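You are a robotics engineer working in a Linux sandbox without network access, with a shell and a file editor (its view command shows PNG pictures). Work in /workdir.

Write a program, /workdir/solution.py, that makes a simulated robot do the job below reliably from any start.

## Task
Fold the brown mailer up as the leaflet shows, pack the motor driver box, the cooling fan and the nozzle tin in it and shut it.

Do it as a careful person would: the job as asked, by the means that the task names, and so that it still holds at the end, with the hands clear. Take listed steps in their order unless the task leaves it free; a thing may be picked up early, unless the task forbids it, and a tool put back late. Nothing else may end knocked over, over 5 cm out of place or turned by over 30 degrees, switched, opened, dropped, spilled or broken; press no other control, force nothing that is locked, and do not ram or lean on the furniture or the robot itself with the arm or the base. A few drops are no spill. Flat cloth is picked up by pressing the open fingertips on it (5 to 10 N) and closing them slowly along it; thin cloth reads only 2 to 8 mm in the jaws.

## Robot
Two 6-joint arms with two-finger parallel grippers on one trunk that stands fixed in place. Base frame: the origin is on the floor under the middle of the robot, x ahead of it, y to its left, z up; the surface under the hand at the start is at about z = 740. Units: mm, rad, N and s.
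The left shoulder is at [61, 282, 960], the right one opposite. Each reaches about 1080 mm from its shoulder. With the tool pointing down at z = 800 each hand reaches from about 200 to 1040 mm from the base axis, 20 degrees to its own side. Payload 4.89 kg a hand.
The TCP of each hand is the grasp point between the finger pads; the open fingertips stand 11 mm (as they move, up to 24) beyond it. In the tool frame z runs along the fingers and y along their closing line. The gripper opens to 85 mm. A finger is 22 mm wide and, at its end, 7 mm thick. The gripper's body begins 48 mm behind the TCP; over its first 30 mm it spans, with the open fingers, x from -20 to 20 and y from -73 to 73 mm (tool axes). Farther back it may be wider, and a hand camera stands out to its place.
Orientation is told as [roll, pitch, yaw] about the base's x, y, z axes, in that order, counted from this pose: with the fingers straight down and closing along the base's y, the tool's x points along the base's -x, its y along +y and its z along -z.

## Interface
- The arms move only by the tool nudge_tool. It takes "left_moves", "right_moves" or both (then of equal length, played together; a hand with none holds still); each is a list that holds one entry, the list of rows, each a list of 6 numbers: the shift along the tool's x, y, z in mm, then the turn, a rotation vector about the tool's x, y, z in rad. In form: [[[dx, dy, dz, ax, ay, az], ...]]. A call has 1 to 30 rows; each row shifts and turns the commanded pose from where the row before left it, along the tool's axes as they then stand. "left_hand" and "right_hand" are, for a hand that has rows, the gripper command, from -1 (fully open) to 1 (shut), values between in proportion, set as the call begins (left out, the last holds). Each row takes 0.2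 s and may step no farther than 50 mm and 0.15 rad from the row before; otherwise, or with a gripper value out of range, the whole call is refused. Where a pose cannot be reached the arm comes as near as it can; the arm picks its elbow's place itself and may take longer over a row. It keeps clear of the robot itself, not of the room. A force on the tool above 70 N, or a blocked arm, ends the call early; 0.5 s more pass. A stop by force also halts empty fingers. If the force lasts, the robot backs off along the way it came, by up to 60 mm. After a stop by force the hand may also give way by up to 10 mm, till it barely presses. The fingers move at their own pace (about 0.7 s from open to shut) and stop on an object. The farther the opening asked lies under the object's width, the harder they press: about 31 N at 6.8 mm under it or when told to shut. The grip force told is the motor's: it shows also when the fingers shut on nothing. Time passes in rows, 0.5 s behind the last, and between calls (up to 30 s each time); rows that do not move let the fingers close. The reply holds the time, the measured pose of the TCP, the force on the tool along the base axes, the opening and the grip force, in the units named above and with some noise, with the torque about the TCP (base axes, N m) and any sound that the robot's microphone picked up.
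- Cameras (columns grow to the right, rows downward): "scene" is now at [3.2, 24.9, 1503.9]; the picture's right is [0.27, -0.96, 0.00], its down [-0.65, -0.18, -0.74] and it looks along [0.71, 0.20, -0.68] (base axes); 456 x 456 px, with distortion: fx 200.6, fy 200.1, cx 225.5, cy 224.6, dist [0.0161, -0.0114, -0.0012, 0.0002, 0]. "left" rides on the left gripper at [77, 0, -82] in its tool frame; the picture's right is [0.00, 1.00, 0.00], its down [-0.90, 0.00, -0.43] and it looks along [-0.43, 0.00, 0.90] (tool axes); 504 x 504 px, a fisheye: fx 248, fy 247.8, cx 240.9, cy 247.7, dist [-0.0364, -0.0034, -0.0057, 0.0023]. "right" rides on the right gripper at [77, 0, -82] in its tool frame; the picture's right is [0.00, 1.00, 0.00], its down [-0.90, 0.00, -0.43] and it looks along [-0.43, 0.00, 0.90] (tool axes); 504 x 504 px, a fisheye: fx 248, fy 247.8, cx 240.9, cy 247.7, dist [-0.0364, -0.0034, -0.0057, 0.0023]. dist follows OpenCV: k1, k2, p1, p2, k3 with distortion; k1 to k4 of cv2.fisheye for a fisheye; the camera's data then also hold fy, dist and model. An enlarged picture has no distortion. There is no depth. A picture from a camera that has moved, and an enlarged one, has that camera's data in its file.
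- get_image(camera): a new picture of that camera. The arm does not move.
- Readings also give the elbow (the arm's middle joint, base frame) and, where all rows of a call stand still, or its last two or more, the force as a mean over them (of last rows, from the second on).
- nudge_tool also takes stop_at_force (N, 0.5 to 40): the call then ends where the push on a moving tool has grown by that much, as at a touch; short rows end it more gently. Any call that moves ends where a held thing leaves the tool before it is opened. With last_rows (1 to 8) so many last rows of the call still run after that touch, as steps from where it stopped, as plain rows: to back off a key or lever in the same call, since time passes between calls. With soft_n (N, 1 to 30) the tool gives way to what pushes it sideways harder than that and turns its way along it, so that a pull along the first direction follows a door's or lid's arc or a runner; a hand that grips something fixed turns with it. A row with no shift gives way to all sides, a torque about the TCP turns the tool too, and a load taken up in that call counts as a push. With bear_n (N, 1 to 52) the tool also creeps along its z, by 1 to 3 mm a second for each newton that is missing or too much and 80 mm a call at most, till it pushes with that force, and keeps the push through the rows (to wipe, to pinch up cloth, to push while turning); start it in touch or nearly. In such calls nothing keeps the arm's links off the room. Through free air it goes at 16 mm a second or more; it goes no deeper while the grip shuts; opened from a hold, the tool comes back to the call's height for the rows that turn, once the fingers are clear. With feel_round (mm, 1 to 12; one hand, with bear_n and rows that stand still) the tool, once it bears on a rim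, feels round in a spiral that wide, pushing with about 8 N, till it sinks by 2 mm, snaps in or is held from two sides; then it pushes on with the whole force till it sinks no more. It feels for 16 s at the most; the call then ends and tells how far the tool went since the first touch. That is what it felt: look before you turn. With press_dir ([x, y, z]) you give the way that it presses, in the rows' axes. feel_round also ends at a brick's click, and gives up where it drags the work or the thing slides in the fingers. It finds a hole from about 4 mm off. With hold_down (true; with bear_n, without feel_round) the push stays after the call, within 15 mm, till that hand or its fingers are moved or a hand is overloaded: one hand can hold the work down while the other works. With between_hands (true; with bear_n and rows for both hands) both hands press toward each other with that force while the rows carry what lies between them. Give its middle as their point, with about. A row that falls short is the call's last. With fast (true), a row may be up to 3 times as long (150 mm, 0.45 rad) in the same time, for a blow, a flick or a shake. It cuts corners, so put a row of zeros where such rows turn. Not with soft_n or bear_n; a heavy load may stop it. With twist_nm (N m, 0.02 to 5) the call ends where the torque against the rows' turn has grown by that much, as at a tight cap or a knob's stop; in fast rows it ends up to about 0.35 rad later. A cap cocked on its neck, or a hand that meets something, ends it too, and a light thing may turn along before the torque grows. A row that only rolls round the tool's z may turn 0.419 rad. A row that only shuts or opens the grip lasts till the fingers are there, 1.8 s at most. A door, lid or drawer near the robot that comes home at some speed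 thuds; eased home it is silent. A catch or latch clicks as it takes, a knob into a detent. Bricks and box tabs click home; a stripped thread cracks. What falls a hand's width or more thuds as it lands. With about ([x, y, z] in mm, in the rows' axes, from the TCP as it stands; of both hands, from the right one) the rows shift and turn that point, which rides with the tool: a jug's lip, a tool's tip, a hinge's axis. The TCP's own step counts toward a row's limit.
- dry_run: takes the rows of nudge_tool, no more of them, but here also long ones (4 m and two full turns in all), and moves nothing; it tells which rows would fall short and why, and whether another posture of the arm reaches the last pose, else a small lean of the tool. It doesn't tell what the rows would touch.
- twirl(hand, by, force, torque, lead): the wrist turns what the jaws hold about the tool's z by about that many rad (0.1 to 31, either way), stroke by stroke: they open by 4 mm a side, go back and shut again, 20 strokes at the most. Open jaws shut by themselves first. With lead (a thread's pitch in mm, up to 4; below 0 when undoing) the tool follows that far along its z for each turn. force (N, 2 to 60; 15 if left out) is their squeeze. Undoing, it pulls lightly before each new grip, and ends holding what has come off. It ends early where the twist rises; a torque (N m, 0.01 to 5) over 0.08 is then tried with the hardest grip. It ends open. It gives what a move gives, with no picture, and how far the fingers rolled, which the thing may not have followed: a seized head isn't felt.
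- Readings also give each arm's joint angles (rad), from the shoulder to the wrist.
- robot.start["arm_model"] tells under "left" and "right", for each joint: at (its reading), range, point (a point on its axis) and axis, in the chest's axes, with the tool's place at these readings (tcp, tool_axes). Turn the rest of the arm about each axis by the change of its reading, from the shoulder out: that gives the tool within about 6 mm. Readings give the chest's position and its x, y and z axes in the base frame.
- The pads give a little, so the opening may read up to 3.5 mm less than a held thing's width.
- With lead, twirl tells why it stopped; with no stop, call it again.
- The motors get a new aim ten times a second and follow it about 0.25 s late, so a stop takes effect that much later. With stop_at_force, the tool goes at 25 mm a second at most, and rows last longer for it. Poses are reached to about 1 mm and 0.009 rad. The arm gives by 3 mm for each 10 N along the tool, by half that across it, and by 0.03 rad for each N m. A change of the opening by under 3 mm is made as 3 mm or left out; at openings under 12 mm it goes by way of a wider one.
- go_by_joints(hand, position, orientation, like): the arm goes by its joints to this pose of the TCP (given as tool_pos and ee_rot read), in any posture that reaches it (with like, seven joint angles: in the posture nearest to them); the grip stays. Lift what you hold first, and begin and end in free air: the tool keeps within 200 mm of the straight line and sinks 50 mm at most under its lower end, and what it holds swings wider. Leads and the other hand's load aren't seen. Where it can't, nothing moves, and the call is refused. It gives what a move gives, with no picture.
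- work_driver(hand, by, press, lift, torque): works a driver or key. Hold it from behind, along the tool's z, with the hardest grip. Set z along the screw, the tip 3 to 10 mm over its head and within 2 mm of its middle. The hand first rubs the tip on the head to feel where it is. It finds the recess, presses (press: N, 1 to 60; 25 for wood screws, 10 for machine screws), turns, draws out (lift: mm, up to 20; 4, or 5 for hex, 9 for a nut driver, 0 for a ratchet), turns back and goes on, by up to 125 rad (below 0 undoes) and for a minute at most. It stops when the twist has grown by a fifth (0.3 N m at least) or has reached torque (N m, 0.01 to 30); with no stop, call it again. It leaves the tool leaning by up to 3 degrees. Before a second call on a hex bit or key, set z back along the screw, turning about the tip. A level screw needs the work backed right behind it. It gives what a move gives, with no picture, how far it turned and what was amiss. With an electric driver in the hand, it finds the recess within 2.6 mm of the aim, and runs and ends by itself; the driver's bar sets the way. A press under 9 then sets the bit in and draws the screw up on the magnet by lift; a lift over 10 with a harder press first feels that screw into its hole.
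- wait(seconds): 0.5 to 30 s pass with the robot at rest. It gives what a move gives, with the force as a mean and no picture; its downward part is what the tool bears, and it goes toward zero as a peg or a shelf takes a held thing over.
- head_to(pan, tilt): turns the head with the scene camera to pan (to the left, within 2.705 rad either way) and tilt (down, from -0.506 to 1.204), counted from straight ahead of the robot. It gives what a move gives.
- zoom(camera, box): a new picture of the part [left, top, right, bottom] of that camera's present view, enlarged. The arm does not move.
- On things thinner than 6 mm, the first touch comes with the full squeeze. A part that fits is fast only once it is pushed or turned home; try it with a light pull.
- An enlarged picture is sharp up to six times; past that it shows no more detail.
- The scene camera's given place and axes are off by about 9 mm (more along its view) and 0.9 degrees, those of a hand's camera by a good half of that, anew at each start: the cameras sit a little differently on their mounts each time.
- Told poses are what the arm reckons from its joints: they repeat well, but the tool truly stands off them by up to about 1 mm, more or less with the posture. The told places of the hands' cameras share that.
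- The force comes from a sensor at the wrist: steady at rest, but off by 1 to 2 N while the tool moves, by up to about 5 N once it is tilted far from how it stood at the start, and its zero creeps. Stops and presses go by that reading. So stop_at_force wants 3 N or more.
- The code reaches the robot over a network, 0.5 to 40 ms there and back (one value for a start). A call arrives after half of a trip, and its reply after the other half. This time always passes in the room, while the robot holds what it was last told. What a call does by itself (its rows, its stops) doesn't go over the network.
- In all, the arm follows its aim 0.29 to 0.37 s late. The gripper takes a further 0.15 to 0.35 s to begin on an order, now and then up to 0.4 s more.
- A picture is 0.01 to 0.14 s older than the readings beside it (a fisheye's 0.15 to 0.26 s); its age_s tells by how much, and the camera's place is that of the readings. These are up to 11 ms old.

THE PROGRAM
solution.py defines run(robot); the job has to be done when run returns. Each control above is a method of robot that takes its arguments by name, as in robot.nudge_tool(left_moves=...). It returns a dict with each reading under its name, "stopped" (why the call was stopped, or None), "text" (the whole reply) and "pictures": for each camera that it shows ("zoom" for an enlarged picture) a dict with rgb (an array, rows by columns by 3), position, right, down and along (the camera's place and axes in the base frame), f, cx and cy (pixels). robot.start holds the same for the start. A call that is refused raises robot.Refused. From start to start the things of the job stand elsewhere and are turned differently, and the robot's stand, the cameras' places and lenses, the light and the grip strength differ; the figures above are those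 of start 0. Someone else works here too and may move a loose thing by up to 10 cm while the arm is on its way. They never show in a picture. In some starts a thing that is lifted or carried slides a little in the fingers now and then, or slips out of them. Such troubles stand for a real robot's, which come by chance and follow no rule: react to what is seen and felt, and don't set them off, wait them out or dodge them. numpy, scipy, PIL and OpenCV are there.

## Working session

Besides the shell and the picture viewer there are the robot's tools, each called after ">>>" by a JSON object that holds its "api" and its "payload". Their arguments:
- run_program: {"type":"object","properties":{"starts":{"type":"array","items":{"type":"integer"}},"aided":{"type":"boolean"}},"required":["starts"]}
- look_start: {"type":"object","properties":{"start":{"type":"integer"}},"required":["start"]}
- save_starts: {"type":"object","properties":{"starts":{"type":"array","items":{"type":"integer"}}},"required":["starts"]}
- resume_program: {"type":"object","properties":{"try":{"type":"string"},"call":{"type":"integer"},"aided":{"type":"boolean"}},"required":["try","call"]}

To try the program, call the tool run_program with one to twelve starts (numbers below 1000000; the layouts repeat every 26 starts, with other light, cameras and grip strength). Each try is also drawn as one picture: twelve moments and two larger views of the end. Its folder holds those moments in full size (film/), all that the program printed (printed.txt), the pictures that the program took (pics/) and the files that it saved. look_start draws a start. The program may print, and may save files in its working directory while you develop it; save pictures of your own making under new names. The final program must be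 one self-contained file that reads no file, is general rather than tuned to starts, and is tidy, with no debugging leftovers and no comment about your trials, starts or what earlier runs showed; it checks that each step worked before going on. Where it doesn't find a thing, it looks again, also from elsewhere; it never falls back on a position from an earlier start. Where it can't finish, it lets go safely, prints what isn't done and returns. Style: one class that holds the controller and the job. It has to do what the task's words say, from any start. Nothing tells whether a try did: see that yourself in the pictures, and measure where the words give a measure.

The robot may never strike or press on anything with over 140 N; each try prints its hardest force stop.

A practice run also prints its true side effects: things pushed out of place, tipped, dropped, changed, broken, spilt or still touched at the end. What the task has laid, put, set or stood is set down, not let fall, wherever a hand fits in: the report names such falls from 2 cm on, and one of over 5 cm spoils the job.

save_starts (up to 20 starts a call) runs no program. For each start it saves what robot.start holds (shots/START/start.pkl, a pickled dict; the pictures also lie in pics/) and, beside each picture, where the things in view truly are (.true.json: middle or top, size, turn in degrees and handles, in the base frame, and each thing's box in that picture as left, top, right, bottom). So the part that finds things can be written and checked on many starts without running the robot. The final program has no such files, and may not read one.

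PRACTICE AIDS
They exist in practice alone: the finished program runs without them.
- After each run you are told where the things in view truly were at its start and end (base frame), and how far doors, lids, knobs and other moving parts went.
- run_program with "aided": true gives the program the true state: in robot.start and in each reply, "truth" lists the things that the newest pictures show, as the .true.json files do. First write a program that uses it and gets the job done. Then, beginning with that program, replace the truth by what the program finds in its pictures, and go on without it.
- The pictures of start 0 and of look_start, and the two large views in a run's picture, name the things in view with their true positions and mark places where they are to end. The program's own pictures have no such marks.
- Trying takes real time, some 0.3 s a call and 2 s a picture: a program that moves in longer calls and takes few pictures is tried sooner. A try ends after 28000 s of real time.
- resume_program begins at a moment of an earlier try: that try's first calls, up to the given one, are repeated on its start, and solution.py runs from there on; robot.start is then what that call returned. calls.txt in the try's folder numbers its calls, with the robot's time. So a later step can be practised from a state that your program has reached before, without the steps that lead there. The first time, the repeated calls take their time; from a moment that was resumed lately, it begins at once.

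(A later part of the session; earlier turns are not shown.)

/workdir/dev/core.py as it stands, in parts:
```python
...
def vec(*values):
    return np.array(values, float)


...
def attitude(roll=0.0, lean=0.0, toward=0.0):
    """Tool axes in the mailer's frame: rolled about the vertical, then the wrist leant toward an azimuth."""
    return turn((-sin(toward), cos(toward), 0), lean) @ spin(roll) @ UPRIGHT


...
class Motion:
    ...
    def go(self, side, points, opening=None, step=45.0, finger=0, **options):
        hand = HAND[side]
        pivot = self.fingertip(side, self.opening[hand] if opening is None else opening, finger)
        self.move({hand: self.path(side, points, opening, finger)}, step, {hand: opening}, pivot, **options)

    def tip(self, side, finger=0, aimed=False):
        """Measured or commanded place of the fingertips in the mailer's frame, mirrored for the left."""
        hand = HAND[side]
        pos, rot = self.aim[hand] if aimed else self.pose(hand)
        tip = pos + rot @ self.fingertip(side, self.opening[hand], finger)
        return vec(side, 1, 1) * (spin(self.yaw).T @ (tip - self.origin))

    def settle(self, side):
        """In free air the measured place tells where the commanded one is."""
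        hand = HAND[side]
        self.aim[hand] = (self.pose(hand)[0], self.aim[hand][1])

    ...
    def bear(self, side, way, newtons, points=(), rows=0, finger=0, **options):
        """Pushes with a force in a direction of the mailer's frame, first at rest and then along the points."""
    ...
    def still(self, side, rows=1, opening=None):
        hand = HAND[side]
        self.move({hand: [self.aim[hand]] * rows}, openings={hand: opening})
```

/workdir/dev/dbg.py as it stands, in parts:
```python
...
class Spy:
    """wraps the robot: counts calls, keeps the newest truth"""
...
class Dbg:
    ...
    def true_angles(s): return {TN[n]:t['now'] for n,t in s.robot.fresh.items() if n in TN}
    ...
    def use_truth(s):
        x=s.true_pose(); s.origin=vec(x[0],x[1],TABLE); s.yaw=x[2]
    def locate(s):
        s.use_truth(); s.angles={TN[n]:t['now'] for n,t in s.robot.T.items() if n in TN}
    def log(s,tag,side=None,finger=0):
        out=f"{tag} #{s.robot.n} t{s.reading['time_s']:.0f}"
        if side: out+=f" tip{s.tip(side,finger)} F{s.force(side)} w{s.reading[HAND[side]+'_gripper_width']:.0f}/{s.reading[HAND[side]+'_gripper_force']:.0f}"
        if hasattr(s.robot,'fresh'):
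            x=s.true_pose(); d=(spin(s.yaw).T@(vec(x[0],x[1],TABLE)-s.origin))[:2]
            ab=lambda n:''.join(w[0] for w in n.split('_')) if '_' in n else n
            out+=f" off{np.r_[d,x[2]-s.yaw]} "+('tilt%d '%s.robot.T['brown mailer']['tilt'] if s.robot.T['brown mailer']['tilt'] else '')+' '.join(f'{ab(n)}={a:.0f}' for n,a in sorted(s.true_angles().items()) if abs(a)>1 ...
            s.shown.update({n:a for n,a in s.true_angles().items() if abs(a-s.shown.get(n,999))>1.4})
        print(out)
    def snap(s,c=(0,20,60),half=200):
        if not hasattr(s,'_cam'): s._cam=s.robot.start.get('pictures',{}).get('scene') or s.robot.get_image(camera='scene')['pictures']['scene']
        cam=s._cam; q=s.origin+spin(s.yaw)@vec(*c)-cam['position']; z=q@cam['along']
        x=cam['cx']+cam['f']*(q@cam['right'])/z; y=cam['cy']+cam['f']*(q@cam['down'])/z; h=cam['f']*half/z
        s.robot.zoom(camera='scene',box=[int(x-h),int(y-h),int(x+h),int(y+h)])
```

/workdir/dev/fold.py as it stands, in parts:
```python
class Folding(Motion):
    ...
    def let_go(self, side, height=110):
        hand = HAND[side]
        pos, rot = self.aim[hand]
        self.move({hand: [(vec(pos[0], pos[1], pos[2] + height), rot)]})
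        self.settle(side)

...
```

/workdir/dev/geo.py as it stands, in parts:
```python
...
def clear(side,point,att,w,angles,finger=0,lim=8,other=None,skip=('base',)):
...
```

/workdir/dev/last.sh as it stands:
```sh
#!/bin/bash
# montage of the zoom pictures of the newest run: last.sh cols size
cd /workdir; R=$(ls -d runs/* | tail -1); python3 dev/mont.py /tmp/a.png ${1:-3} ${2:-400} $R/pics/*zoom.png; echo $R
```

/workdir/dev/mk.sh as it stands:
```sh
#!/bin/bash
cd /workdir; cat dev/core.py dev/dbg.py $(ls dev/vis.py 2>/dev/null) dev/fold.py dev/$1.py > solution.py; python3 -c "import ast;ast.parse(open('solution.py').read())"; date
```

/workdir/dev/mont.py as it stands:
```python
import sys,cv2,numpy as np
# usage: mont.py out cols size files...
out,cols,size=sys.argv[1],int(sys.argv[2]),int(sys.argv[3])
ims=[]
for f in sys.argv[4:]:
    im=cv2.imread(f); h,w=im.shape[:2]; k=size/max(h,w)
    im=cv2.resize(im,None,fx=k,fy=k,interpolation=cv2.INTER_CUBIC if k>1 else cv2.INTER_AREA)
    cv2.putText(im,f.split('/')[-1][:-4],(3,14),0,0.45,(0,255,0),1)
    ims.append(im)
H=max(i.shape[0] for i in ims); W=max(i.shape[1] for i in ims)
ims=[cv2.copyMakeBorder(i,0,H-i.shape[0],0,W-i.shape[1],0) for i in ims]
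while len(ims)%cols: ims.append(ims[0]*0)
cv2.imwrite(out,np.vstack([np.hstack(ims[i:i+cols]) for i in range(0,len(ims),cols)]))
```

```bash
cd /workdir && cat > dev/e10.py <<'E'
class Job(Folding,Dbg): pass
def run(robot):
    j=Job(Spy(robot)); j.use_truth(); j.opening={'left':0,'right':56}
    try:
        j.go(1,[((90.5,25,46),attitude())],finger=1,step=10)
        a=attitude(0,45,0)
        j.let_go(-1,20); j.go(-1,[((25,-22,30),a)])
        j.locate()
        j.go(1,[((74,25,46),attitude())],step=7)
        j.go(1,[((76,25,46),attitude())],28,step=3)
        j.go(1,[((85,25,46),attitude())],11,step=3); j.still(1,2); j.log('11',1); j.locate()
        j.go(-1,[((-66,-22,12),a)],step=25); j.settle(-1); j.log('near',-1)
        j.go(-1,[((-75,-22,10),a)],step=4)
        j.bear(-1,vec(-1,0,0),5,rows=5); j.log('block',-1)
        j.bear(-1,vec(0,0,-1),20,rows=8,hold_down=True); j.log('hold',-1)
        j.go(1,[((85,25,46),attitude())]*2,30); j.log('open',1)
        j.go(1,[((85,25,95),attitude())],step=25); j.log('up',1)
        j.go(1,[((82,20,90),attitude())]*2+[((82,20,79),attitude(),4)],0); j.log('over',1)
        for n in (8,15,25,35,45):
            j.bear(1,vec(0,0,-1),n,rows=6); j.log(f'bear{n}',1)
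        j.snap()
        j.let_go(1,40); j.log('off',1)
        j.go(-1,[((-50,-22,20),a)]); j.log('off',-1); j.snap()
    except Setback as e:
        print('SETBACK',str(e)[:200]); j.log('end'); j.snap()
E
dev/mk.sh e10
```

```text
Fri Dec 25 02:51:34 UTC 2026
```

>>> {"api": "resume_program", "payload": {"try": "024_start4", "call": 59, "aided": true}}

```text
start 4: the program ran to its end; ended at 170 s after 25 calls; force stops 0; side effects: mailer right inner is still touched; picture: runs/027_start4/film.png
truly, at the start (base frame, mm): brown mailer middle [706.0, 23.0, 741.0], turned -100.0 degrees; motor driver box middle [717.0, 391.0, 748.0], turned 156.0 degrees; brown mailer inside top [710.0, 23.0, 743.0], turned -100.0 degrees; cooling fan middle [757.0, -275.0, 748.0], turned 152.0 degrees; nozzle tin middle [921.0, -249.0, 748.0], turned 77.0 degrees; brown mailer left front ear middle [637.0, 147.0, 741.0], turned to -0.0 degrees (shut 90.0, open 0.0); brown mailer right inner wall middle [671.0, -172.0, 741.0], turned to 0.0 degrees (shut 90.0, open 0.0); brown mailer front wall middle [617.0, 39.0, 741.0], turned to 0.0 degrees (shut 90.0, open 0.0); brown mailer right wall top middle [677.0, -135.0, 741.0], turned to 0.0 degrees (shut 90.0, open 0.0); brown mailer left outer wall middle [728.0, 144.0, 741.0], turned to -0.0 degrees (shut 90.0, open 0.0); brown mailer left wall top middle [734.0, 182.0, 741.0], turned to 0.0 degrees (shut 90.0, open 0.0); brown mailer left inner wall middle [741.0, 218.0, 741.0], turned to 0.0 degrees (shut 90.0, open 0.0); brown mailer right outer wall middle [684.0, -98.0, 741.0], turned to -0.0 degrees (shut 90.0, open 0.0); brown mailer right front ear middle [598.0, -69.0, 741.0], turned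 to -0.0 degrees (shut 90.0, open 0.0); brown mailer right back ear middle [774.0, -101.0, 741.0], turned to 0.0 degrees (shut 90.0, open 0.0); brown mailer left back ear middle [814.0, 116.0, 741.0], turned to 0.0 degrees (shut 90.0, open 0.0)
truly, at the end (base frame, mm): brown mailer middle [700.0, 15.0, 741.0], turned -94.0 degrees; motor driver box middle [717.0, 391.0, 748.0], turned 156.0 degrees; brown mailer inside top [704.0, 14.0, 743.0], turned -94.0 degrees; cooling fan middle [757.0, -275.0, 748.0], turned 152.0 degrees; nozzle tin middle [927.0, -233.0, 748.0], turned 82.0 degrees; brown mailer right wall top middle [695.0, -74.0, 813.0], turned to 47.9 degrees (shut 90.0, open 0.0); brown mailer right inner wall middle [696.0, -51.0, 788.0], turned to 97.5 degrees (shut 90.0, open 0.0); brown mailer front wall middle [639.0, 18.0, 775.0], turned to 82.3 degrees (shut 90.0, open 0.0); brown mailer right front ear middle [659.0, -68.0, 778.0], turned to 89.1 degrees (shut 90.0, open 0.0); brown mailer right outer wall middle [695.0, -75.0, 776.0], turned to 87.8 degrees (shut 90.0, open 0.0); brown mailer right lid wing middle [787.0, -92.0, 858.0], turned to 21.7 degrees (shut 90.0, open 0.0); brown mailer right back ear middle [731.0, -73.0, 778.0], turned to 89.0 degrees (shut 90.0, open 0.0); brown mailer back wall middle [761.0, 11.0, 776.0], turned to 82.1 degrees (shut 90.0, open 0.0); brown mailer lid middle [801.0, 9.0, 852.0], turned to -31.4 degrees (shut 90.0, open 0.0); brown mailer left front ear middle [630.0, 124.0, 772.0], turned to -38.6 degrees (shut 90.0, open 0.0); brown mailer left outer wall middle [708.0, 137.0, 742.0], turned to 0.0 degrees (shut 90.0, open 0.0)
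truly, parts that move: brown mailer left front ear turns from 90 (shut) to 0 (open) degrees: -0 at the start, -40.6 to -0 on the way, -38.6 at the end; brown mailer right inner wall turns from 90 (shut) to 0 (open) degrees: 0 at the start, 0 to 133.3 on the way, 97.5 at the end; brown mailer front wall turns from 90 (shut) to 0 (open) degrees: 0 at the start, 0 to 82.3 on the way, 82.3 at the end; brown mailer right wall top turns from 90 (shut) to 0 (open) degrees: 0 at the start, 0 to 69 on the way, 47.9 at the end; brown mailer left outer wall turns from 90 (shut) to 0 (open) degrees: -0 at the start, -0 to 0.4 on the way, 0 at the end; brown mailer left wall top turns from 90 (shut) to 0 (open) degrees: 0 at the start, 0 to 0 on the way, -0 at the end; brown mailer left inner wall turns from 90 (shut) to 0 (open) degrees: 0 at the start, 0 to 0 on the way, 0 at the end; brown mailer right outer wall turns from 90 (shut) to 0 (open) degrees: -0 at the start, -0 to 90.4 on the way, 87.8 at the end
11 #7 t146 tip[85.3 25.2 44.8] F[-0.   0.9  0.1] w13/13 off[ 3.2  0.3 -0.5] back=80 front=81 lbe=-33 lfe=-39 rbe=90 rfe=90 ri=124 ro=90 rt=46 rw=22
near #8 t148 tip[-66.3 -23.8   8.4] F[0.7 3.2 0. ] w0/34 off[-0.2 -0.   0. ] lid=-32 ri=122 rt=49
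block #11 t152 tip[-75.8 -22.3  10.2] F[ 3.4  4.1 -0.8] w0/34 off[ 0.7 -5.8  3.3] ri=121 rt=56
hold #12 t155 tip[-76.3 -21.5   5.9] F[ 1.9 -0.2 19.8] w0/34 off[ 1.  -6.1  4.2] 
open #13 t156 tip[84.9 24.7 45.4] F[0.1 0.7 0. ] w30/0 off[ 1.  -6.1  4.2] 
up #14 t157 tip[84.7 24.3 94.6] F[ 0.7  0.3 -0.5] w30/0 off[ 1.  -6.   4.1] 
over #15 t159 tip[82.1 19.4 78.3] F[0.3 1.1 0.1] w0/33 off[ 1.  -6.   4.1] 
bear8 #16 t161 tip[82.5 20.4 75.5] F[ 1.5 -0.5  8.4] w0/33 off[ 0.9 -5.8  4. ] rt=58
bear15 #17 t163 tip[82.6 20.6 75.1] F[ 1.9 -2.  14. ] w0/33 off[ 0.9 -5.8  4. ] ri=117 rt=60
bear25 #18 t164 tip[82.  20.7 74.3] F[ 3.1 -2.  25.3] w0/33 off[ 0.9 -5.8  4. ] back=82 ri=112 rt=66
bear35 #19 t166 tip[81.7 20.7 73.9] F[ 4.9 -4.4 35.3] w0/32 off[ 0.9 -5.6  4.3] ri=109 rt=69
bear45 #20 t168 tip[81.7 20.8 73.8] F[ 4.4 -6.7 45.4] w0/33 off[ 0.9 -5.6  4.3] 
off #23 t169 tip[82.2 19.7 91.1] F[ 0.5  0.3 -0.3] w0/33 off[ 0.9 -5.6  4.3] ri=113 rt=65
off #24 t170 tip[-49.4 -21.9  17.1] F[1.  3.4 0.1] w0/35 off[ 7.1 -5.3  5.5] ri=98 ro=88 rt=48
```

```bash
cd /workdir; dev/last.sh 2 600
```

```text
runs/027_start4
```

View /tmp/a.png

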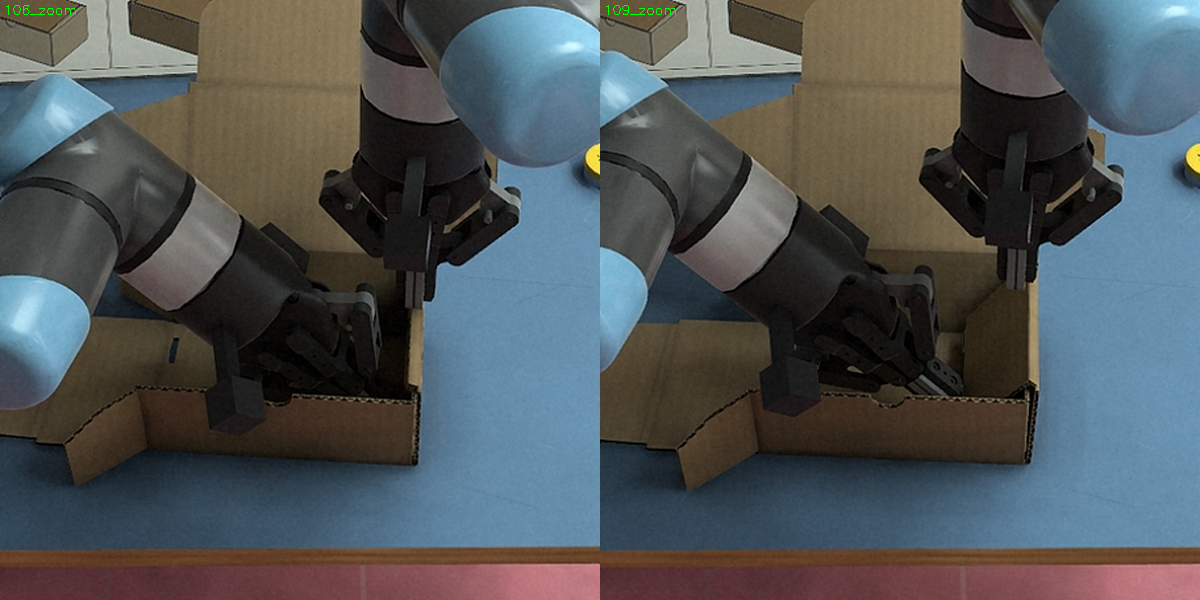

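```bash
cd /workdir && sed -i "s/f'{ab(n)}={a:.0f}'/f'{ab(n)}={a:.0f}'/" dev/dbg.py && cat > dev/e10.py <<'E'
class Job(Folding,Dbg): pass
def run(robot):
    j=Job(Spy(robot)); j.use_truth(); j.opening={'left':0,'right':0}
    def L(tag,side):
        j.log(tag,side); A=j.true_angles(); print('    ',[A.get(k) for k in ('right_outer','right_top','right_inner','front','back')])
    try:
        p,r=j.aim['right']; j.aim['right']=(p-vec(0,0,7.5),r)
        p,r=j.aim['left']; j.aim['left']=(p-vec(0,0,6),r)
        j.bear(1,vec(0,0,-1),22,rows=5,hold_down=True); L('R22',1)
        j.let_go(-1,8); L('L up',-1)
        for n in (5,10):
            j.bear(-1,vec(-1,0,0),n,rows=6); L(f'L{n}',-1)
        for n in (35,52):
            j.bear(1,vec(0,0,-1),n,rows=8,hold_down=True); L(f'R{n}',1)
        j.bear(-1,vec(-1,0,0),16,rows=6); L(f'L16',-1)
        j.bear(-1,vec(-1,0,0),3,rows=8); L(f'L3',-1)
        j.let_go(1,40); L('off',1)
        j.go(-1,[((-50,-22,20),attitude(0,45,0))]); L('off',-1); j.snap()
    except Setback as e:
        print('SETBACK',str(e)[:200]); j.log('end'); j.snap()
E
dev/mk.sh e10; grep -n "" runs/027_start4/calls.txt | sed -n 76,80p
```

```text
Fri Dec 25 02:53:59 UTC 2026
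76:76 162.6 s nudge_tool
77:77 164.5 s nudge_tool
78:78 166.3 s nudge_tool
79:79 168.2 s nudge_tool
80:80 168.2 s get_image
```

>>> {"api": "resume_program", "payload": {"try": "027_start4", "call": 77, "aided": true}}

```text
start 4: the program ran to its end; ended at 181 s after 12 calls; force stops 0; side effects: none; picture: runs/028_start4/film.png
truly, at the start (base frame, mm): brown mailer middle [706.0, 23.0, 741.0], turned -100.0 degrees; motor driver box middle [717.0, 391.0, 748.0], turned 156.0 degrees; brown mailer inside top [710.0, 23.0, 743.0], turned -100.0 degrees; cooling fan middle [757.0, -275.0, 748.0], turned 152.0 degrees; nozzle tin middle [921.0, -249.0, 748.0], turned 77.0 degrees; brown mailer left front ear middle [637.0, 147.0, 741.0], turned to -0.0 degrees (shut 90.0, open 0.0); brown mailer right inner wall middle [671.0, -172.0, 741.0], turned to 0.0 degrees (shut 90.0, open 0.0); brown mailer front wall middle [617.0, 39.0, 741.0], turned to 0.0 degrees (shut 90.0, open 0.0); brown mailer right wall top middle [677.0, -135.0, 741.0], turned to 0.0 degrees (shut 90.0, open 0.0); brown mailer left outer wall middle [728.0, 144.0, 741.0], turned to -0.0 degrees (shut 90.0, open 0.0); brown mailer left wall top middle [734.0, 182.0, 741.0], turned to 0.0 degrees (shut 90.0, open 0.0); brown mailer left inner wall middle [741.0, 218.0, 741.0], turned to 0.0 degrees (shut 90.0, open 0.0); brown mailer right outer wall middle [684.0, -98.0, 741.0], turned to -0.0 degrees (shut 90.0, open 0.0); brown mailer right front ear middle [598.0, -69.0, 741.0], turned to -0.0 degrees (shut 90.0, open 0.0); brown mailer right back ear middle [774.0, -101.0, 741.0], turned to 0.0 degrees (shut 90.0, open 0.0); brown mailer left back ear middle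 [814.0, 116.0, 741.0], turned to 0.0 degrees (shut 90.0, open 0.0)
truly, at the end (base frame, mm): brown mailer middle [697.0, 2.0, 742.0], turned -91.0 degrees; motor driver box middle [717.0, 391.0, 748.0], turned 156.0 degrees; brown mailer inside top [701.0, 2.0, 743.0], turned -91.0 degrees; cooling fan middle [757.0, -275.0, 748.0], turned 152.0 degrees; nozzle tin middle [927.0, -233.0, 748.0], turned 82.0 degrees; brown mailer front wall middle [636.0, 3.0, 775.0], turned to 82.3 degrees (shut 90.0, open 0.0); brown mailer right inner wall middle [695.0, -98.0, 812.0], turned to 74.9 degrees (shut 90.0, open 0.0); brown mailer right front ear middle [659.0, -87.0, 778.0], turned to 80.3 degrees (shut 90.0, open 0.0); brown mailer right back ear middle [734.0, -89.0, 779.0], turned to 78.1 degrees (shut 90.0, open 0.0); brown mailer back wall middle [760.0, 1.0, 776.0], turned to 79.6 degrees (shut 90.0, open 0.0); brown mailer right wall top middle [695.0, -131.0, 798.0], turned to 37.2 degrees (shut 90.0, open 0.0); brown mailer right lid wing middle [794.0, -101.0, 856.0], turned to 21.7 degrees (shut 90.0, open 0.0); brown mailer right outer wall middle [695.0, -109.0, 768.0], turned to 50.2 degrees (shut 90.0, open 0.0); brown mailer lid middle [803.0, 0.0, 850.0], turned to -31.6 degrees (shut 90.0, open 0.0); brown mailer left front ear middle [622.0, 108.0, 772.0], turned to -38.5 degrees (shut 90.0, open 0.0); brown mailer left outer wall middle [699.0, 125.0, 742.0], turned to 0.0 degrees (shut 90.0, open 0.0)
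truly, parts that move: brown mailer left front ear turns from 90 (shut) to 0 (open) degrees: -0 at the start, -40.6 to -0 on the way, -38.5 at the end; brown mailer right inner wall turns from 90 (shut) to 0 (open) degrees: 0 at the start, 0 to 133.3 on the way, 74.9 at the end; brown mailer front wall turns from 90 (shut) to 0 (open) degrees: 0 at the start, 0 to 82.3 on the way, 82.3 at the end; brown mailer right wall top turns from 90 (shut) to 0 (open) degrees: 0 at the start, 0 to 68.9 on the way, 37.2 at the end; brown mailer left outer wall turns from 90 (shut) to 0 (open) degrees: -0 at the start, -0 to 0.4 on the way, 0 at the end; brown mailer left wall top turns from 90 (shut) to 0 (open) degrees: 0 at the start, 0 to 0 on the way, -0 at the end; brown mailer left inner wall turns from 90 (shut) to 0 (open) degrees: 0 at the start, 0 to 0 on the way, 0 at the end; brown mailer right outer wall turns from 90 (shut) to 0 (open) degrees: -0 at the start, -0 to 90.4 on the way, 50.2 at the end
R22 #1 t166 tip[82.6 20.8 74.4] F[ 2.8 -1.9 23. ] w0/34 off[0. 0. 0.] back=82 front=82 lfe=-39 lid=-32 rbe=90 rfe=90 ri=110 ro=90 rt=68 rw=22
     [90.4, 68.1, 110.0, 82.0, 82.0]
L up #2 t167 tip[-74.3 -21.1   5.9] F[1.6 5.3 3.3] w0/35 off[0. 0. 0.] 
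     [90.4, 68.7, 109.4, 82.1, 82.1]
L5 #3 t169 tip[-74.8 -21.2   5.9] F[4.5 2.7 4.1] w0/34 off[-0.   0.2  0.2] 
     [90.3, 68.8, 109.4, 82.2, 82.2]
L10 #4 t171 tip[-75.5 -21.4   5.8] F[8.5 4.3 3.6] w0/34 off[ 0.3 -0.5  0.8] 
     [90.3, 68.9, 109.4, 82.3, 82.3]
R35 #5 t173 tip[82.9 21.1 74.2] F[ 5.6 -5.9 36.7] w0/33 off[ 0.3 -0.5  0.8] 
     [90.4, 68.9, 109.5, 82.3, 82.3]
R52 #6 t175 tip[82.8 21.2 73.8] F[  7.6 -10.1  52.3] w0/33 off[ 0.5 -0.5  0.9] 
     [90.4, 68.9, 109.5, 82.3, 82.3]
L16 #7 t177 tip[-76.4 -20.8   5.7] F[16.4  3.6  2. ] w0/34 off[ 1.  -0.6  1.1] 
     [90.4, 68.9, 109.6, 82.3, 82.3]
L3 #8 t179 tip[-76.1 -22.1   5.8] F[1.9 5.5 2.7] w0/34 off[ 1.  -0.6  1.1] 
     [90.4, 68.9, 109.7, 82.3, 82.3]
off #9 t180 tip[83.2 20.5 88.2] F[-0.1  0.9  0. ] w0/33 off[ 1.8 -0.4  1.5] ri=113 rt=65
     [90.0, 65.0, 112.9, 82.3, 82.2]
off #10 t181 tip[-49.5 -23.1  17.9] F[ 0.6  3.2 -0.2] w0/35 off[19.3 -2.5  3.9] back=80 rbe=79 rfe=80 ri=75 ro=50 rt=37
     [50.4, 37.2, 74.9, 82.3, 80.2]
```

```bash
cd /workdir && cat > dev/e10.py <<'E'
class Job(Folding,Dbg): pass
def run(robot):
    j=Job(Spy(robot)); j.use_truth(); j.opening={'left':0,'right':0}
    def L(tag,side):
        j.log(tag,side); A=j.true_angles(); print('    ',[A.get(k) for k in ('right_outer','right_top','right_inner','front','back')])
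    try:
        p,r=j.aim['right']; j.aim['right']=(p-vec(0,0,2.5),r)
        j.bear(1,vec(0,0,-1),12,rows=5,hold_down=True); L('R12',1)
        j.go(-1,[(j.tip(-1)+(0,0,5),attitude(0,45,0))]); L('L up',-1)
        j.go(-1,[(j.tip(-1)+(1,22,0),attitude(0,45,0))],step=8); L('L mid',-1)
        for n in (5,10):
            j.bear(-1,vec(-1,0,0),n,rows=6,hold_down=True); L(f'L{n}',-1)
        for n in (20,30,40,52):
            j.bear(1,vec(0,0,-1),n,rows=6,hold_down=True); L(f'R{n}',1)
        j.bear(-1,vec(-1,0,0),2,rows=8); L(f'L2',-1)
        j.let_go(1,40); L('off',1)
        j.go(-1,[((-50,-22,20),attitude(0,45,0))]); L('off',-1); j.snap()
    except Setback as e:
        print('SETBACK',str(e)[:200]); j.log('end'); j.snap()
E
dev/mk.sh e10
```

```text
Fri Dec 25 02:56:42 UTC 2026
```

>>> {"api": "resume_program", "payload": {"try": "027_start4", "call": 75, "aided": true}}

```text
start 4: the program ran to its end; ended at 180 s after 14 calls; force stops 0; side effects: mailer right inner is still touched; picture: runs/029_start4/film.png
truly, at the start (base frame, mm): brown mailer middle [706.0, 23.0, 741.0], turned -100.0 degrees; motor driver box middle [717.0, 391.0, 748.0], turned 156.0 degrees; brown mailer inside top [710.0, 23.0, 743.0], turned -100.0 degrees; cooling fan middle [757.0, -275.0, 748.0], turned 152.0 degrees; nozzle tin middle [921.0, -249.0, 748.0], turned 77.0 degrees; brown mailer left front ear middle [637.0, 147.0, 741.0], turned to -0.0 degrees (shut 90.0, open 0.0); brown mailer right inner wall middle [671.0, -172.0, 741.0], turned to 0.0 degrees (shut 90.0, open 0.0); brown mailer front wall middle [617.0, 39.0, 741.0], turned to 0.0 degrees (shut 90.0, open 0.0); brown mailer right wall top middle [677.0, -135.0, 741.0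], turned to 0.0 degrees (shut 90.0, open 0.0); brown mailer left outer wall middle [728.0, 144.0, 741.0], turned to -0.0 degrees (shut 90.0, open 0.0); brown mailer left wall top middle [734.0, 182.0, 741.0], turned to 0.0 degrees (shut 90.0, open 0.0); brown mailer left inner wall middle [741.0, 218.0, 741.0], turned to 0.0 degrees (shut 90.0, open 0.0); brown mailer right outer wall middle [684.0, -98.0, 741.0], turned to -0.0 degrees (shut 90.0, open 0.0); brown mailer right front ear middle [598.0, -69.0, 741.0], turned to -0.0 degrees (shut 90.0, open 0.0); brown mailer right back ear middle [774.0, -101.0, 741.0], turned to 0.0 degrees (shut 90.0, open 0.0); brown mailer left back ear middle [814.0, 116.0, 741.0], turned to 0.0 degrees (shut 90.0, open 0.0)
truly, at the end (base frame, mm): brown mailer middle [688.0, 17.0, 741.0], turned -96.0 degrees; motor driver box middle [717.0, 391.0, 748.0], turned 156.0 degrees; brown mailer inside top [692.0, 16.0, 743.0], turned -96.0 degrees; cooling fan middle [757.0, -275.0, 748.0], turned 152.0 degrees; nozzle tin middle [927.0, -233.0, 748.0], turned 82.0 degrees; brown mailer right inner wall middle [681.0, -49.0, 787.0], turned to 98.5 degrees (shut 90.0, open 0.0); brown mailer right wall top middle [679.0, -71.0, 813.0], turned to 48.7 degrees (shut 90.0, open 0.0); brown mailer front wall middle [627.0, 23.0, 775.0], turned to 82.3 degrees (shut 90.0, open 0.0); brown mailer right outer wall middle [679.0, -72.0, 776.0], turned to 88.0 degrees (shut 90.0, open 0.0); brown mailer right front ear middle [643.0, -64.0, 778.0], turned to 89.1 degrees (shut 90.0, open 0.0); brown mailer right lid wing middle [771.0, -93.0, 858.0], turned to 21.6 degrees (shut 90.0, open 0.0); brown mailer right back ear middle [715.0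, -72.0, 778.0], turned to 89.1 degrees (shut 90.0, open 0.0); brown mailer back wall middle [749.0, 10.0, 776.0], turned to 82.0 degrees (shut 90.0, open 0.0); brown mailer lid middle [789.0, 6.0, 852.0], turned to -31.7 degrees (shut 90.0, open 0.0); brown mailer left front ear middle [623.0, 129.0, 772.0], turned to -38.5 degrees (shut 90.0, open 0.0); brown mailer left outer wall middle [701.0, 139.0, 742.0], turned to -0.0 degrees (shut 90.0, open 0.0)
truly, parts that move: brown mailer left front ear turns from 90 (shut) to 0 (open) degrees: -0 at the start, -40.6 to -0 on the way, -38.5 at the end; brown mailer right inner wall turns from 90 (shut) to 0 (open) degrees: 0 at the start, 0 to 133.3 on the way, 98.5 at the end; brown mailer front wall turns from 90 (shut) to 0 (open) degrees: 0 at the start, 0 to 82.3 on the way, 82.3 at the end; brown mailer right wall top turns from 90 (shut) to 0 (open) degrees: 0 at the start, 0 to 68.8 on the way, 48.7 at the end; brown mailer left outer wall turns from 90 (shut) to 0 (open) degrees: -0 at the start, -0 to 0.4 on the way, -0 at the end; brown mailer left wall top turns from 90 (shut) to 0 (open) degrees: 0 at the start, 0 to 0 on the way, -0 at the end; brown mailer left inner wall turns from 90 (shut) to 0 (open) degrees: 0 at the start, 0 to 0 on the way, 0 at the end; brown mailer right outer wall turns from 90 (shut) to 0 (open) degrees: -0 at the start, -0 to 90.4 on the way, 88 at the end
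R12 #1 t162 tip[83.1 20.5 75.5] F[ 2.  -1.4 11.7] w0/34 off[0. 0. 0.] back=81 front=82 lfe=-39 lid=-32 rbe=90 rfe=90 ri=119 ro=90 rt=59 rw=22
     [90.3, 58.6, 118.9, 81.5, 81.1]
L up #2 t163 tip[-74.3 -20.2   5.8] F[1.8 4.9 7.1] w0/35 off[0. 0. 0.] ri=117
     [90.4, 59.7, 117.3, 81.5, 81.3]
L mid #3 t165 tip[-74.7  -1.2   5.7] F[ 0.4 -9.3 19.1] w0/34 off[-0.   0.4  0.2] rt=61
     [90.3, 61.3, 116.4, 81.6, 81.4]
L5 #4 t166 tip[-75.   -0.5   5.7] F[ 5.  -8.1 19.2] w0/34 off[-0.   0.4  0.2] ri=116
     [90.3, 62.2, 115.7, 81.7, 81.6]
L10 #5 t168 tip[-75.4   0.1   5.6] F[ 8.7 -6.1 18.9] w0/35 off[-0.1  0.7  0.1] rt=64
     [90.3, 63.6, 114.8, 81.8, 81.7]
R20 #6 t170 tip[83.1 21.6 74.2] F[ 2.6 -0.6 19.1] w0/33 off[0.2 0.7 0.3] ri=112 rt=67
     [90.3, 66.9, 111.8, 81.9, 81.9]
R30 #7 t172 tip[83.  21.7 73.9] F[ 4.4 -3.2 29.2] w0/33 off[0.2 0.7 0.3] ri=110 rt=69
     [90.4, 68.7, 110.1, 82.2, 82.2]
R40 #8 t174 tip[83.1 21.9 73.8] F[ 5.1 -2.5 39.2] w0/33 off[0.2 0.7 0.3] 
     [90.4, 68.7, 110.0, 82.2, 82.2]
R52 #9 t176 tip[82.8 21.8 73.9] F[ 7.  -6.  52.7] w0/34 off[0.1 1.1 0.4] 
     [90.4, 68.8, 109.9, 82.3, 82.3]
L2 #10 t178 tip[-75.8   0.8   5.5] F[ 2.2  1.  16.4] w0/35 off[0.1 1.1 0.4] 
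     [90.4, 68.8, 109.9, 82.3, 82.3]
off #11 t179 tip[83.2 19.9 87. ] F[ 0.5  0.5 -0.2] w0/33 off[0.1 1.1 0.4] ri=113 rt=66
     [90.0, 66.0, 112.6, 82.3, 82.3]
off #12 t180 tip[-49.4 -22.8  10.7] F[1.1 3.3 0.1] w0/35 off[  4.3 -12.6  -0.8] ri=100 ro=88 rt=49
     [88.2, 49.4, 99.6, 82.3, 82.0]
```

```bash
cd /workdir && python3 - <<'E'
s=open('dev/e10.py').read()
s=s.replace("j.go(-1,[(j.tip(-1)+(0,0,5),attitude(0,45,0))]); L('L up',-1)","j.go(-1,[(j.tip(-1)+(0,0,13),attitude(0,45,0))],step=5); L('L up',-1)")
s=s.replace("j.tip(-1)+(1,22,0)","j.tip(-1,aimed=True)+(1,22,0)")
s=s.replace("j.bear(1,vec(0,0,-1),12,","j.bear(1,vec(0,0,-1),10,").replace("for n in (5,10):","for n in (5,9):")
open('dev/e10.py','w').write(s)
E
dev/mk.sh e10
```

```text
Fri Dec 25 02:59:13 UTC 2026
```

>>> {"api": "resume_program", "payload": {"try": "027_start4", "call": 75, "aided": true}}

```text
start 4: the program ran to its end; ended at 180 s after 14 calls; force stops 0; side effects: none; picture: runs/030_start4/film.png
truly, at the start (base frame, mm): brown mailer middle [706.0, 23.0, 741.0], turned -100.0 degrees; motor driver box middle [717.0, 391.0, 748.0], turned 156.0 degrees; brown mailer inside top [710.0, 23.0, 743.0], turned -100.0 degrees; cooling fan middle [757.0, -275.0, 748.0], turned 152.0 degrees; nozzle tin middle [921.0, -249.0, 748.0], turned 77.0 degrees; brown mailer left front ear middle [637.0, 147.0, 741.0], turned to -0.0 degrees (shut 90.0, open 0.0); brown mailer right inner wall middle [671.0, -172.0, 741.0], turned to 0.0 degrees (shut 90.0, open 0.0); brown mailer front wall middle [617.0, 39.0, 741.0], turned to 0.0 degrees (shut 90.0, open 0.0); brown mailer right wall top middle [677.0, -135.0, 741.0], turned to 0.0 degrees (shut 90.0, open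 0.0); brown mailer left outer wall middle [728.0, 144.0, 741.0], turned to -0.0 degrees (shut 90.0, open 0.0); brown mailer left wall top middle [734.0, 182.0, 741.0], turned to 0.0 degrees (shut 90.0, open 0.0); brown mailer left inner wall middle [741.0, 218.0, 741.0], turned to 0.0 degrees (shut 90.0, open 0.0); brown mailer right outer wall middle [684.0, -98.0, 741.0], turned to -0.0 degrees (shut 90.0, open 0.0); brown mailer right front ear middle [598.0, -69.0, 741.0], turned to -0.0 degrees (shut 90.0, open 0.0); brown mailer right back ear middle [774.0, -101.0, 741.0], turned to 0.0 degrees (shut 90.0, open 0.0); brown mailer left back ear middle [814.0, 116.0, 741.0], turned to 0.0 degrees (shut 90.0, open 0.0)
truly, at the end (base frame, mm): brown mailer middle [701.0, 18.0, 741.0], turned -93.0 degrees; motor driver box middle [717.0, 391.0, 748.0], turned 156.0 degrees; cooling fan middle [757.0, -275.0, 748.0], turned 152.0 degrees; nozzle tin middle [927.0, -233.0, 748.0], turned 82.0 degrees; brown mailer right wall top middle [695.0, -67.0, 811.0], turned to 87.3 degrees (shut 90.0, open 0.0); brown mailer front wall middle [643.0, 22.0, 776.0], turned to 87.5 degrees (shut 90.0, open 0.0); brown mailer right front ear middle [663.0, -65.0, 776.0], turned to 89.5 degrees (shut 90.0, open 0.0); brown mailer right inner wall middle [696.0, -63.0, 777.0], turned to 92.1 degrees (shut 90.0, open 0.0); brown mailer right outer wall middle [695.0, -70.0, 776.0], turned to 89.6 degrees (shut 90.0, open 0.0); brown mailer right lid wing middle [777.0, -87.0, 861.0], turned to 21.7 degrees (shut 90.0, open 0.0); brown mailer back wall middle [759.0, 15.0, 776.0], turned to 87.3 degrees (shut 90.0, open 0.0); brown mailer lid middle [791.0, 13.0, 856.0], turned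 to -31.5 degrees (shut 90.0, open 0.0); brown mailer left front ear middle [633.0, 127.0, 774.0], turned to -38.5 degrees (shut 90.0, open 0.0); brown mailer left outer wall middle [708.0, 141.0, 742.0], turned to 0.0 degrees (shut 90.0, open 0.0); brown mailer tuck flap middle [839.0, 10.0, 927.0], turned to -0.0 degrees (shut 90.0, open 0.0); brown mailer left wall top middle [710.0, 179.0, 742.0], turned to -0.0 degrees (shut 90.0, open 0.0)
truly, parts that move: brown mailer left front ear turns from 90 (shut) to 0 (open) degrees: -0 at the start, -38.6 to -0 on the way, -38.5 at the end; brown mailer right inner wall turns from 90 (shut) to 0 (open) degrees: 0 at the start, 0 to 119.9 on the way, 92.1 at the end; brown mailer front wall turns from 90 (shut) to 0 (open) degrees: 0 at the start, 0 to 87.5 on the way, 87.5 at the end; brown mailer right wall top turns from 90 (shut) to 0 (open) degrees: 0 at the start, 0 to 88.7 on the way, 87.3 at the end; brown mailer left outer wall turns from 90 (shut) to 0 (open) degrees: -0 at the start, -0 to 0.2 on the way, 0 at the end; brown mailer left wall top turns from 90 (shut) to 0 (open) degrees: 0 at the start, 0 to 0 on the way, -0 at the end; brown mailer left inner wall turns from 90 (shut) to 0 (open) degrees: 0 at the start, 0 to 0 on the way, 0 at the end; brown mailer right outer wall turns from 90 (shut) to 0 (open) degrees: -0 at the start, -0 to 90.4 on the way, 89.6 at the end
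R12 #1 t162 tip[83.2 20.4 75.5] F[ 1.8 -1.   9.8] w0/34 off[0. 0. 0.] back=81 front=82 lfe=-39 lid=-32 rfe=90 ri=119 ro=90 rt=58 rw=22
     [90.3, 58.2, 119.3, 81.5, 81.1]
L up #2 t164 tip[-74.8 -21.6   9. ] F[ 1.4  3.4 -0.6] w0/35 off[0. 0. 0.] ri=118
     [90.3, 59.5, 117.8, 81.5, 81.3]
L mid #3 t165 tip[-73.5   0.3  10.1] F[1.6 3.  0. ] w0/34 off[0. 0. 0.] ri=116 rt=61
     [90.3, 60.6, 115.6, 81.5, 81.4]
L5 #4 t167 tip[-76.9   0.2   9.6] F[2.8 2.9 1.1] w0/34 off[0. 0. 0.] ri=117 rt=63
     [90.3, 62.6, 117.1, 81.7, 81.6]
L9 #5 t169 tip[-78.3   0.6   9.5] F[ 7.8  2.  -0.2] w0/35 off[ 1.1 -0.7  1. ] 
     [90.3, 62.9, 116.8, 81.7, 81.7]
R20 #6 t171 tip[83.8 21.3 74.6] F[ 5.3 -2.  20.3] w0/33 off[ 1.5 -0.7  1.1] ri=114 rt=66
     [90.3, 65.8, 114.0, 81.9, 81.9]
R30 #7 t172 tip[83.7 21.2 73.9] F[ 6.7 -4.9 30.5] w0/33 off[ 1.7 -0.7  1.1] ri=110 rt=70
     [90.4, 69.7, 110.3, 82.1, 82.1]
R40 #8 t174 tip[83.4 21.3 73.5] F[ 7.6 -6.7 38. ] w0/32 off[ 1.7 -0.7  1.1] back=82 ri=104 rt=76
     [90.4, 76.0, 104.2, 82.5, 82.5]
  >> 9 heard: click, click
R52 #9 t176 tip[83.4 21.5 72.4] F[ 7.2 -9.8 51.4] w0/33 off[ 1.7 -0.7  1.1] front=83 ri=97 rt=83
     [90.4, 83.0, 97.3, 83.2, 83.2]
L2 #10 t178 tip[-78.3  -0.7   9. ] F[ 2.3  2.6 -4.8] w0/34 off[ 1.6 -0.5  1.1] ri=92 rt=89
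     [90.4, 88.7, 91.7, 83.9, 83.8]
off #11 t179 tip[82.9 20.3 86.8] F[ 0.3  0.6 -0.5] w0/33 off[2.8 0.  1.5] back=87 front=88 rt=87
     [89.6, 87.3, 92.1, 87.5, 87.2]
off #12 t180 tip[-49.6 -22.9  11.4] F[ 0.5  3.  -0.1] w0/35 off[2.8 0.  1.5] 
     [89.6, 87.3, 92.1, 87.5, 87.3]
```

```bash
cd /workdir
cat > /tmp/t.py <<'E'
exec(open('/workdir/dev/geo.py').read())
A=dict(front=83,back=80,lid=-32,right_outer=89,right_top=10,right_inner=116,right_front_ear=89,right_back_ear=89,left_front_ear=70,left_back_ear=70,right_wing=22)
B=dict(A,front=87.5,back=87.5,left_outer=90,left_top=88,left_inner=92,left_front_ear=90,left_back_ear=90)
for S in (A,B):
  for u,ln in ((50,10),(50,18),(40,18),(58,8)):
    a=attitude(90,ln,0)
    print(u,ln,clear(-1,(u,0,4),a,0,S,other=(1,(90.5,25,46),attitude(),56,1),skip=('base',)),'|',clear(-1,(u,0,4),a,0,S,other=(1,(36,0,55),attitude(0,30,0),40,1)).split()[-1])
  for p,a in (((30,0,60),attitude(90,18,0)),((15,-10,75),attitude(45,30,0)),((0,-20,70),attitude(0,42,0)),((-15,-20,60),attitude(0,45,0)),((-40,-20,30),attitude(0,45,0)),((-66,-20,12),attitude(0,45,0))):
    print(p,clear(-1,p,a,0,S,other=(1,(85,25,46),attitude(),11)))
E
python3 /tmp/t.py
```

```text
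50 10 TABLE:pad3 other:box13 | other:box15
50 18 lfe:knuckle6 lbe:knuckle7 TABLE:pad2 other:box30 | other:box32
40 18 TABLE:pad2 other:box20 | other:box22
58 8 TABLE:pad3 other:box16 | other:box18
(30, 0, 60) other:link51
(15, -10, 75) other:link43
(0, -20, 70) other:follower38
(-15, -20, 60) other:knuckle31
(-40, -20, 30) ri:pad0,backing0 other:knuckle25
(-66, -20, 12) ri:pad1,backing0,follower0,knuckle6,link0 TABLE:pad7,backing8 other:knuckle18
50 10 front:knuckle8 back:knuckle7 lid:knuckle5 lfe:link4 lbe:link4 lw:knuckle6 lo:link5 lt:link0 li:follower7,link0 TABLE:pad3 other:box13 | other:box15
50 18 front:knuckle5 back:knuckle5 lid:knuckle5 lfe:follower3,knuckle2,link0 lbe:follower3,knuckle2,link0 lw:knuckle3 lo:follower6,knuckle5,link0 lt:knuckle0,link0 li:follower0,knuckle0,link0 TABLE:pad2 other:box30 | other:box32
40 18 front:knuckle5 back:knuckle5 lid:knuckle3 lfe:link5 lbe:link5 lw:knuckle3 lo:link5 lt:link0,body7 li:knuckle8,link0 TABLE:pad2 other:box20 | other:box22
58 8 back:knuckle8 lid:knuckle6 lfe:follower4,knuckle6,link0 lbe:follower4,knuckle6,link0 lw:knuckle6 lo:follower8,link0 lt:knuckle4,link0 li:pad6,follower1,knuckle3,link0 TABLE:pad3 other:box16 | other:box18
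(30, 0, 60) other:link51
(15, -10, 75) other:link43
(0, -20, 70) other:follower38
(-15, -20, 60) lo:knuckle6 lt:knuckle4 li:knuckle5 other:knuckle31
(-40, -20, 30) ri:pad0,backing0 other:knuckle25
(-66, -20, 12) ri:pad1,backing0,follower0,knuckle6,link0 TABLE:pad7,backing8 other:knuckle18
```

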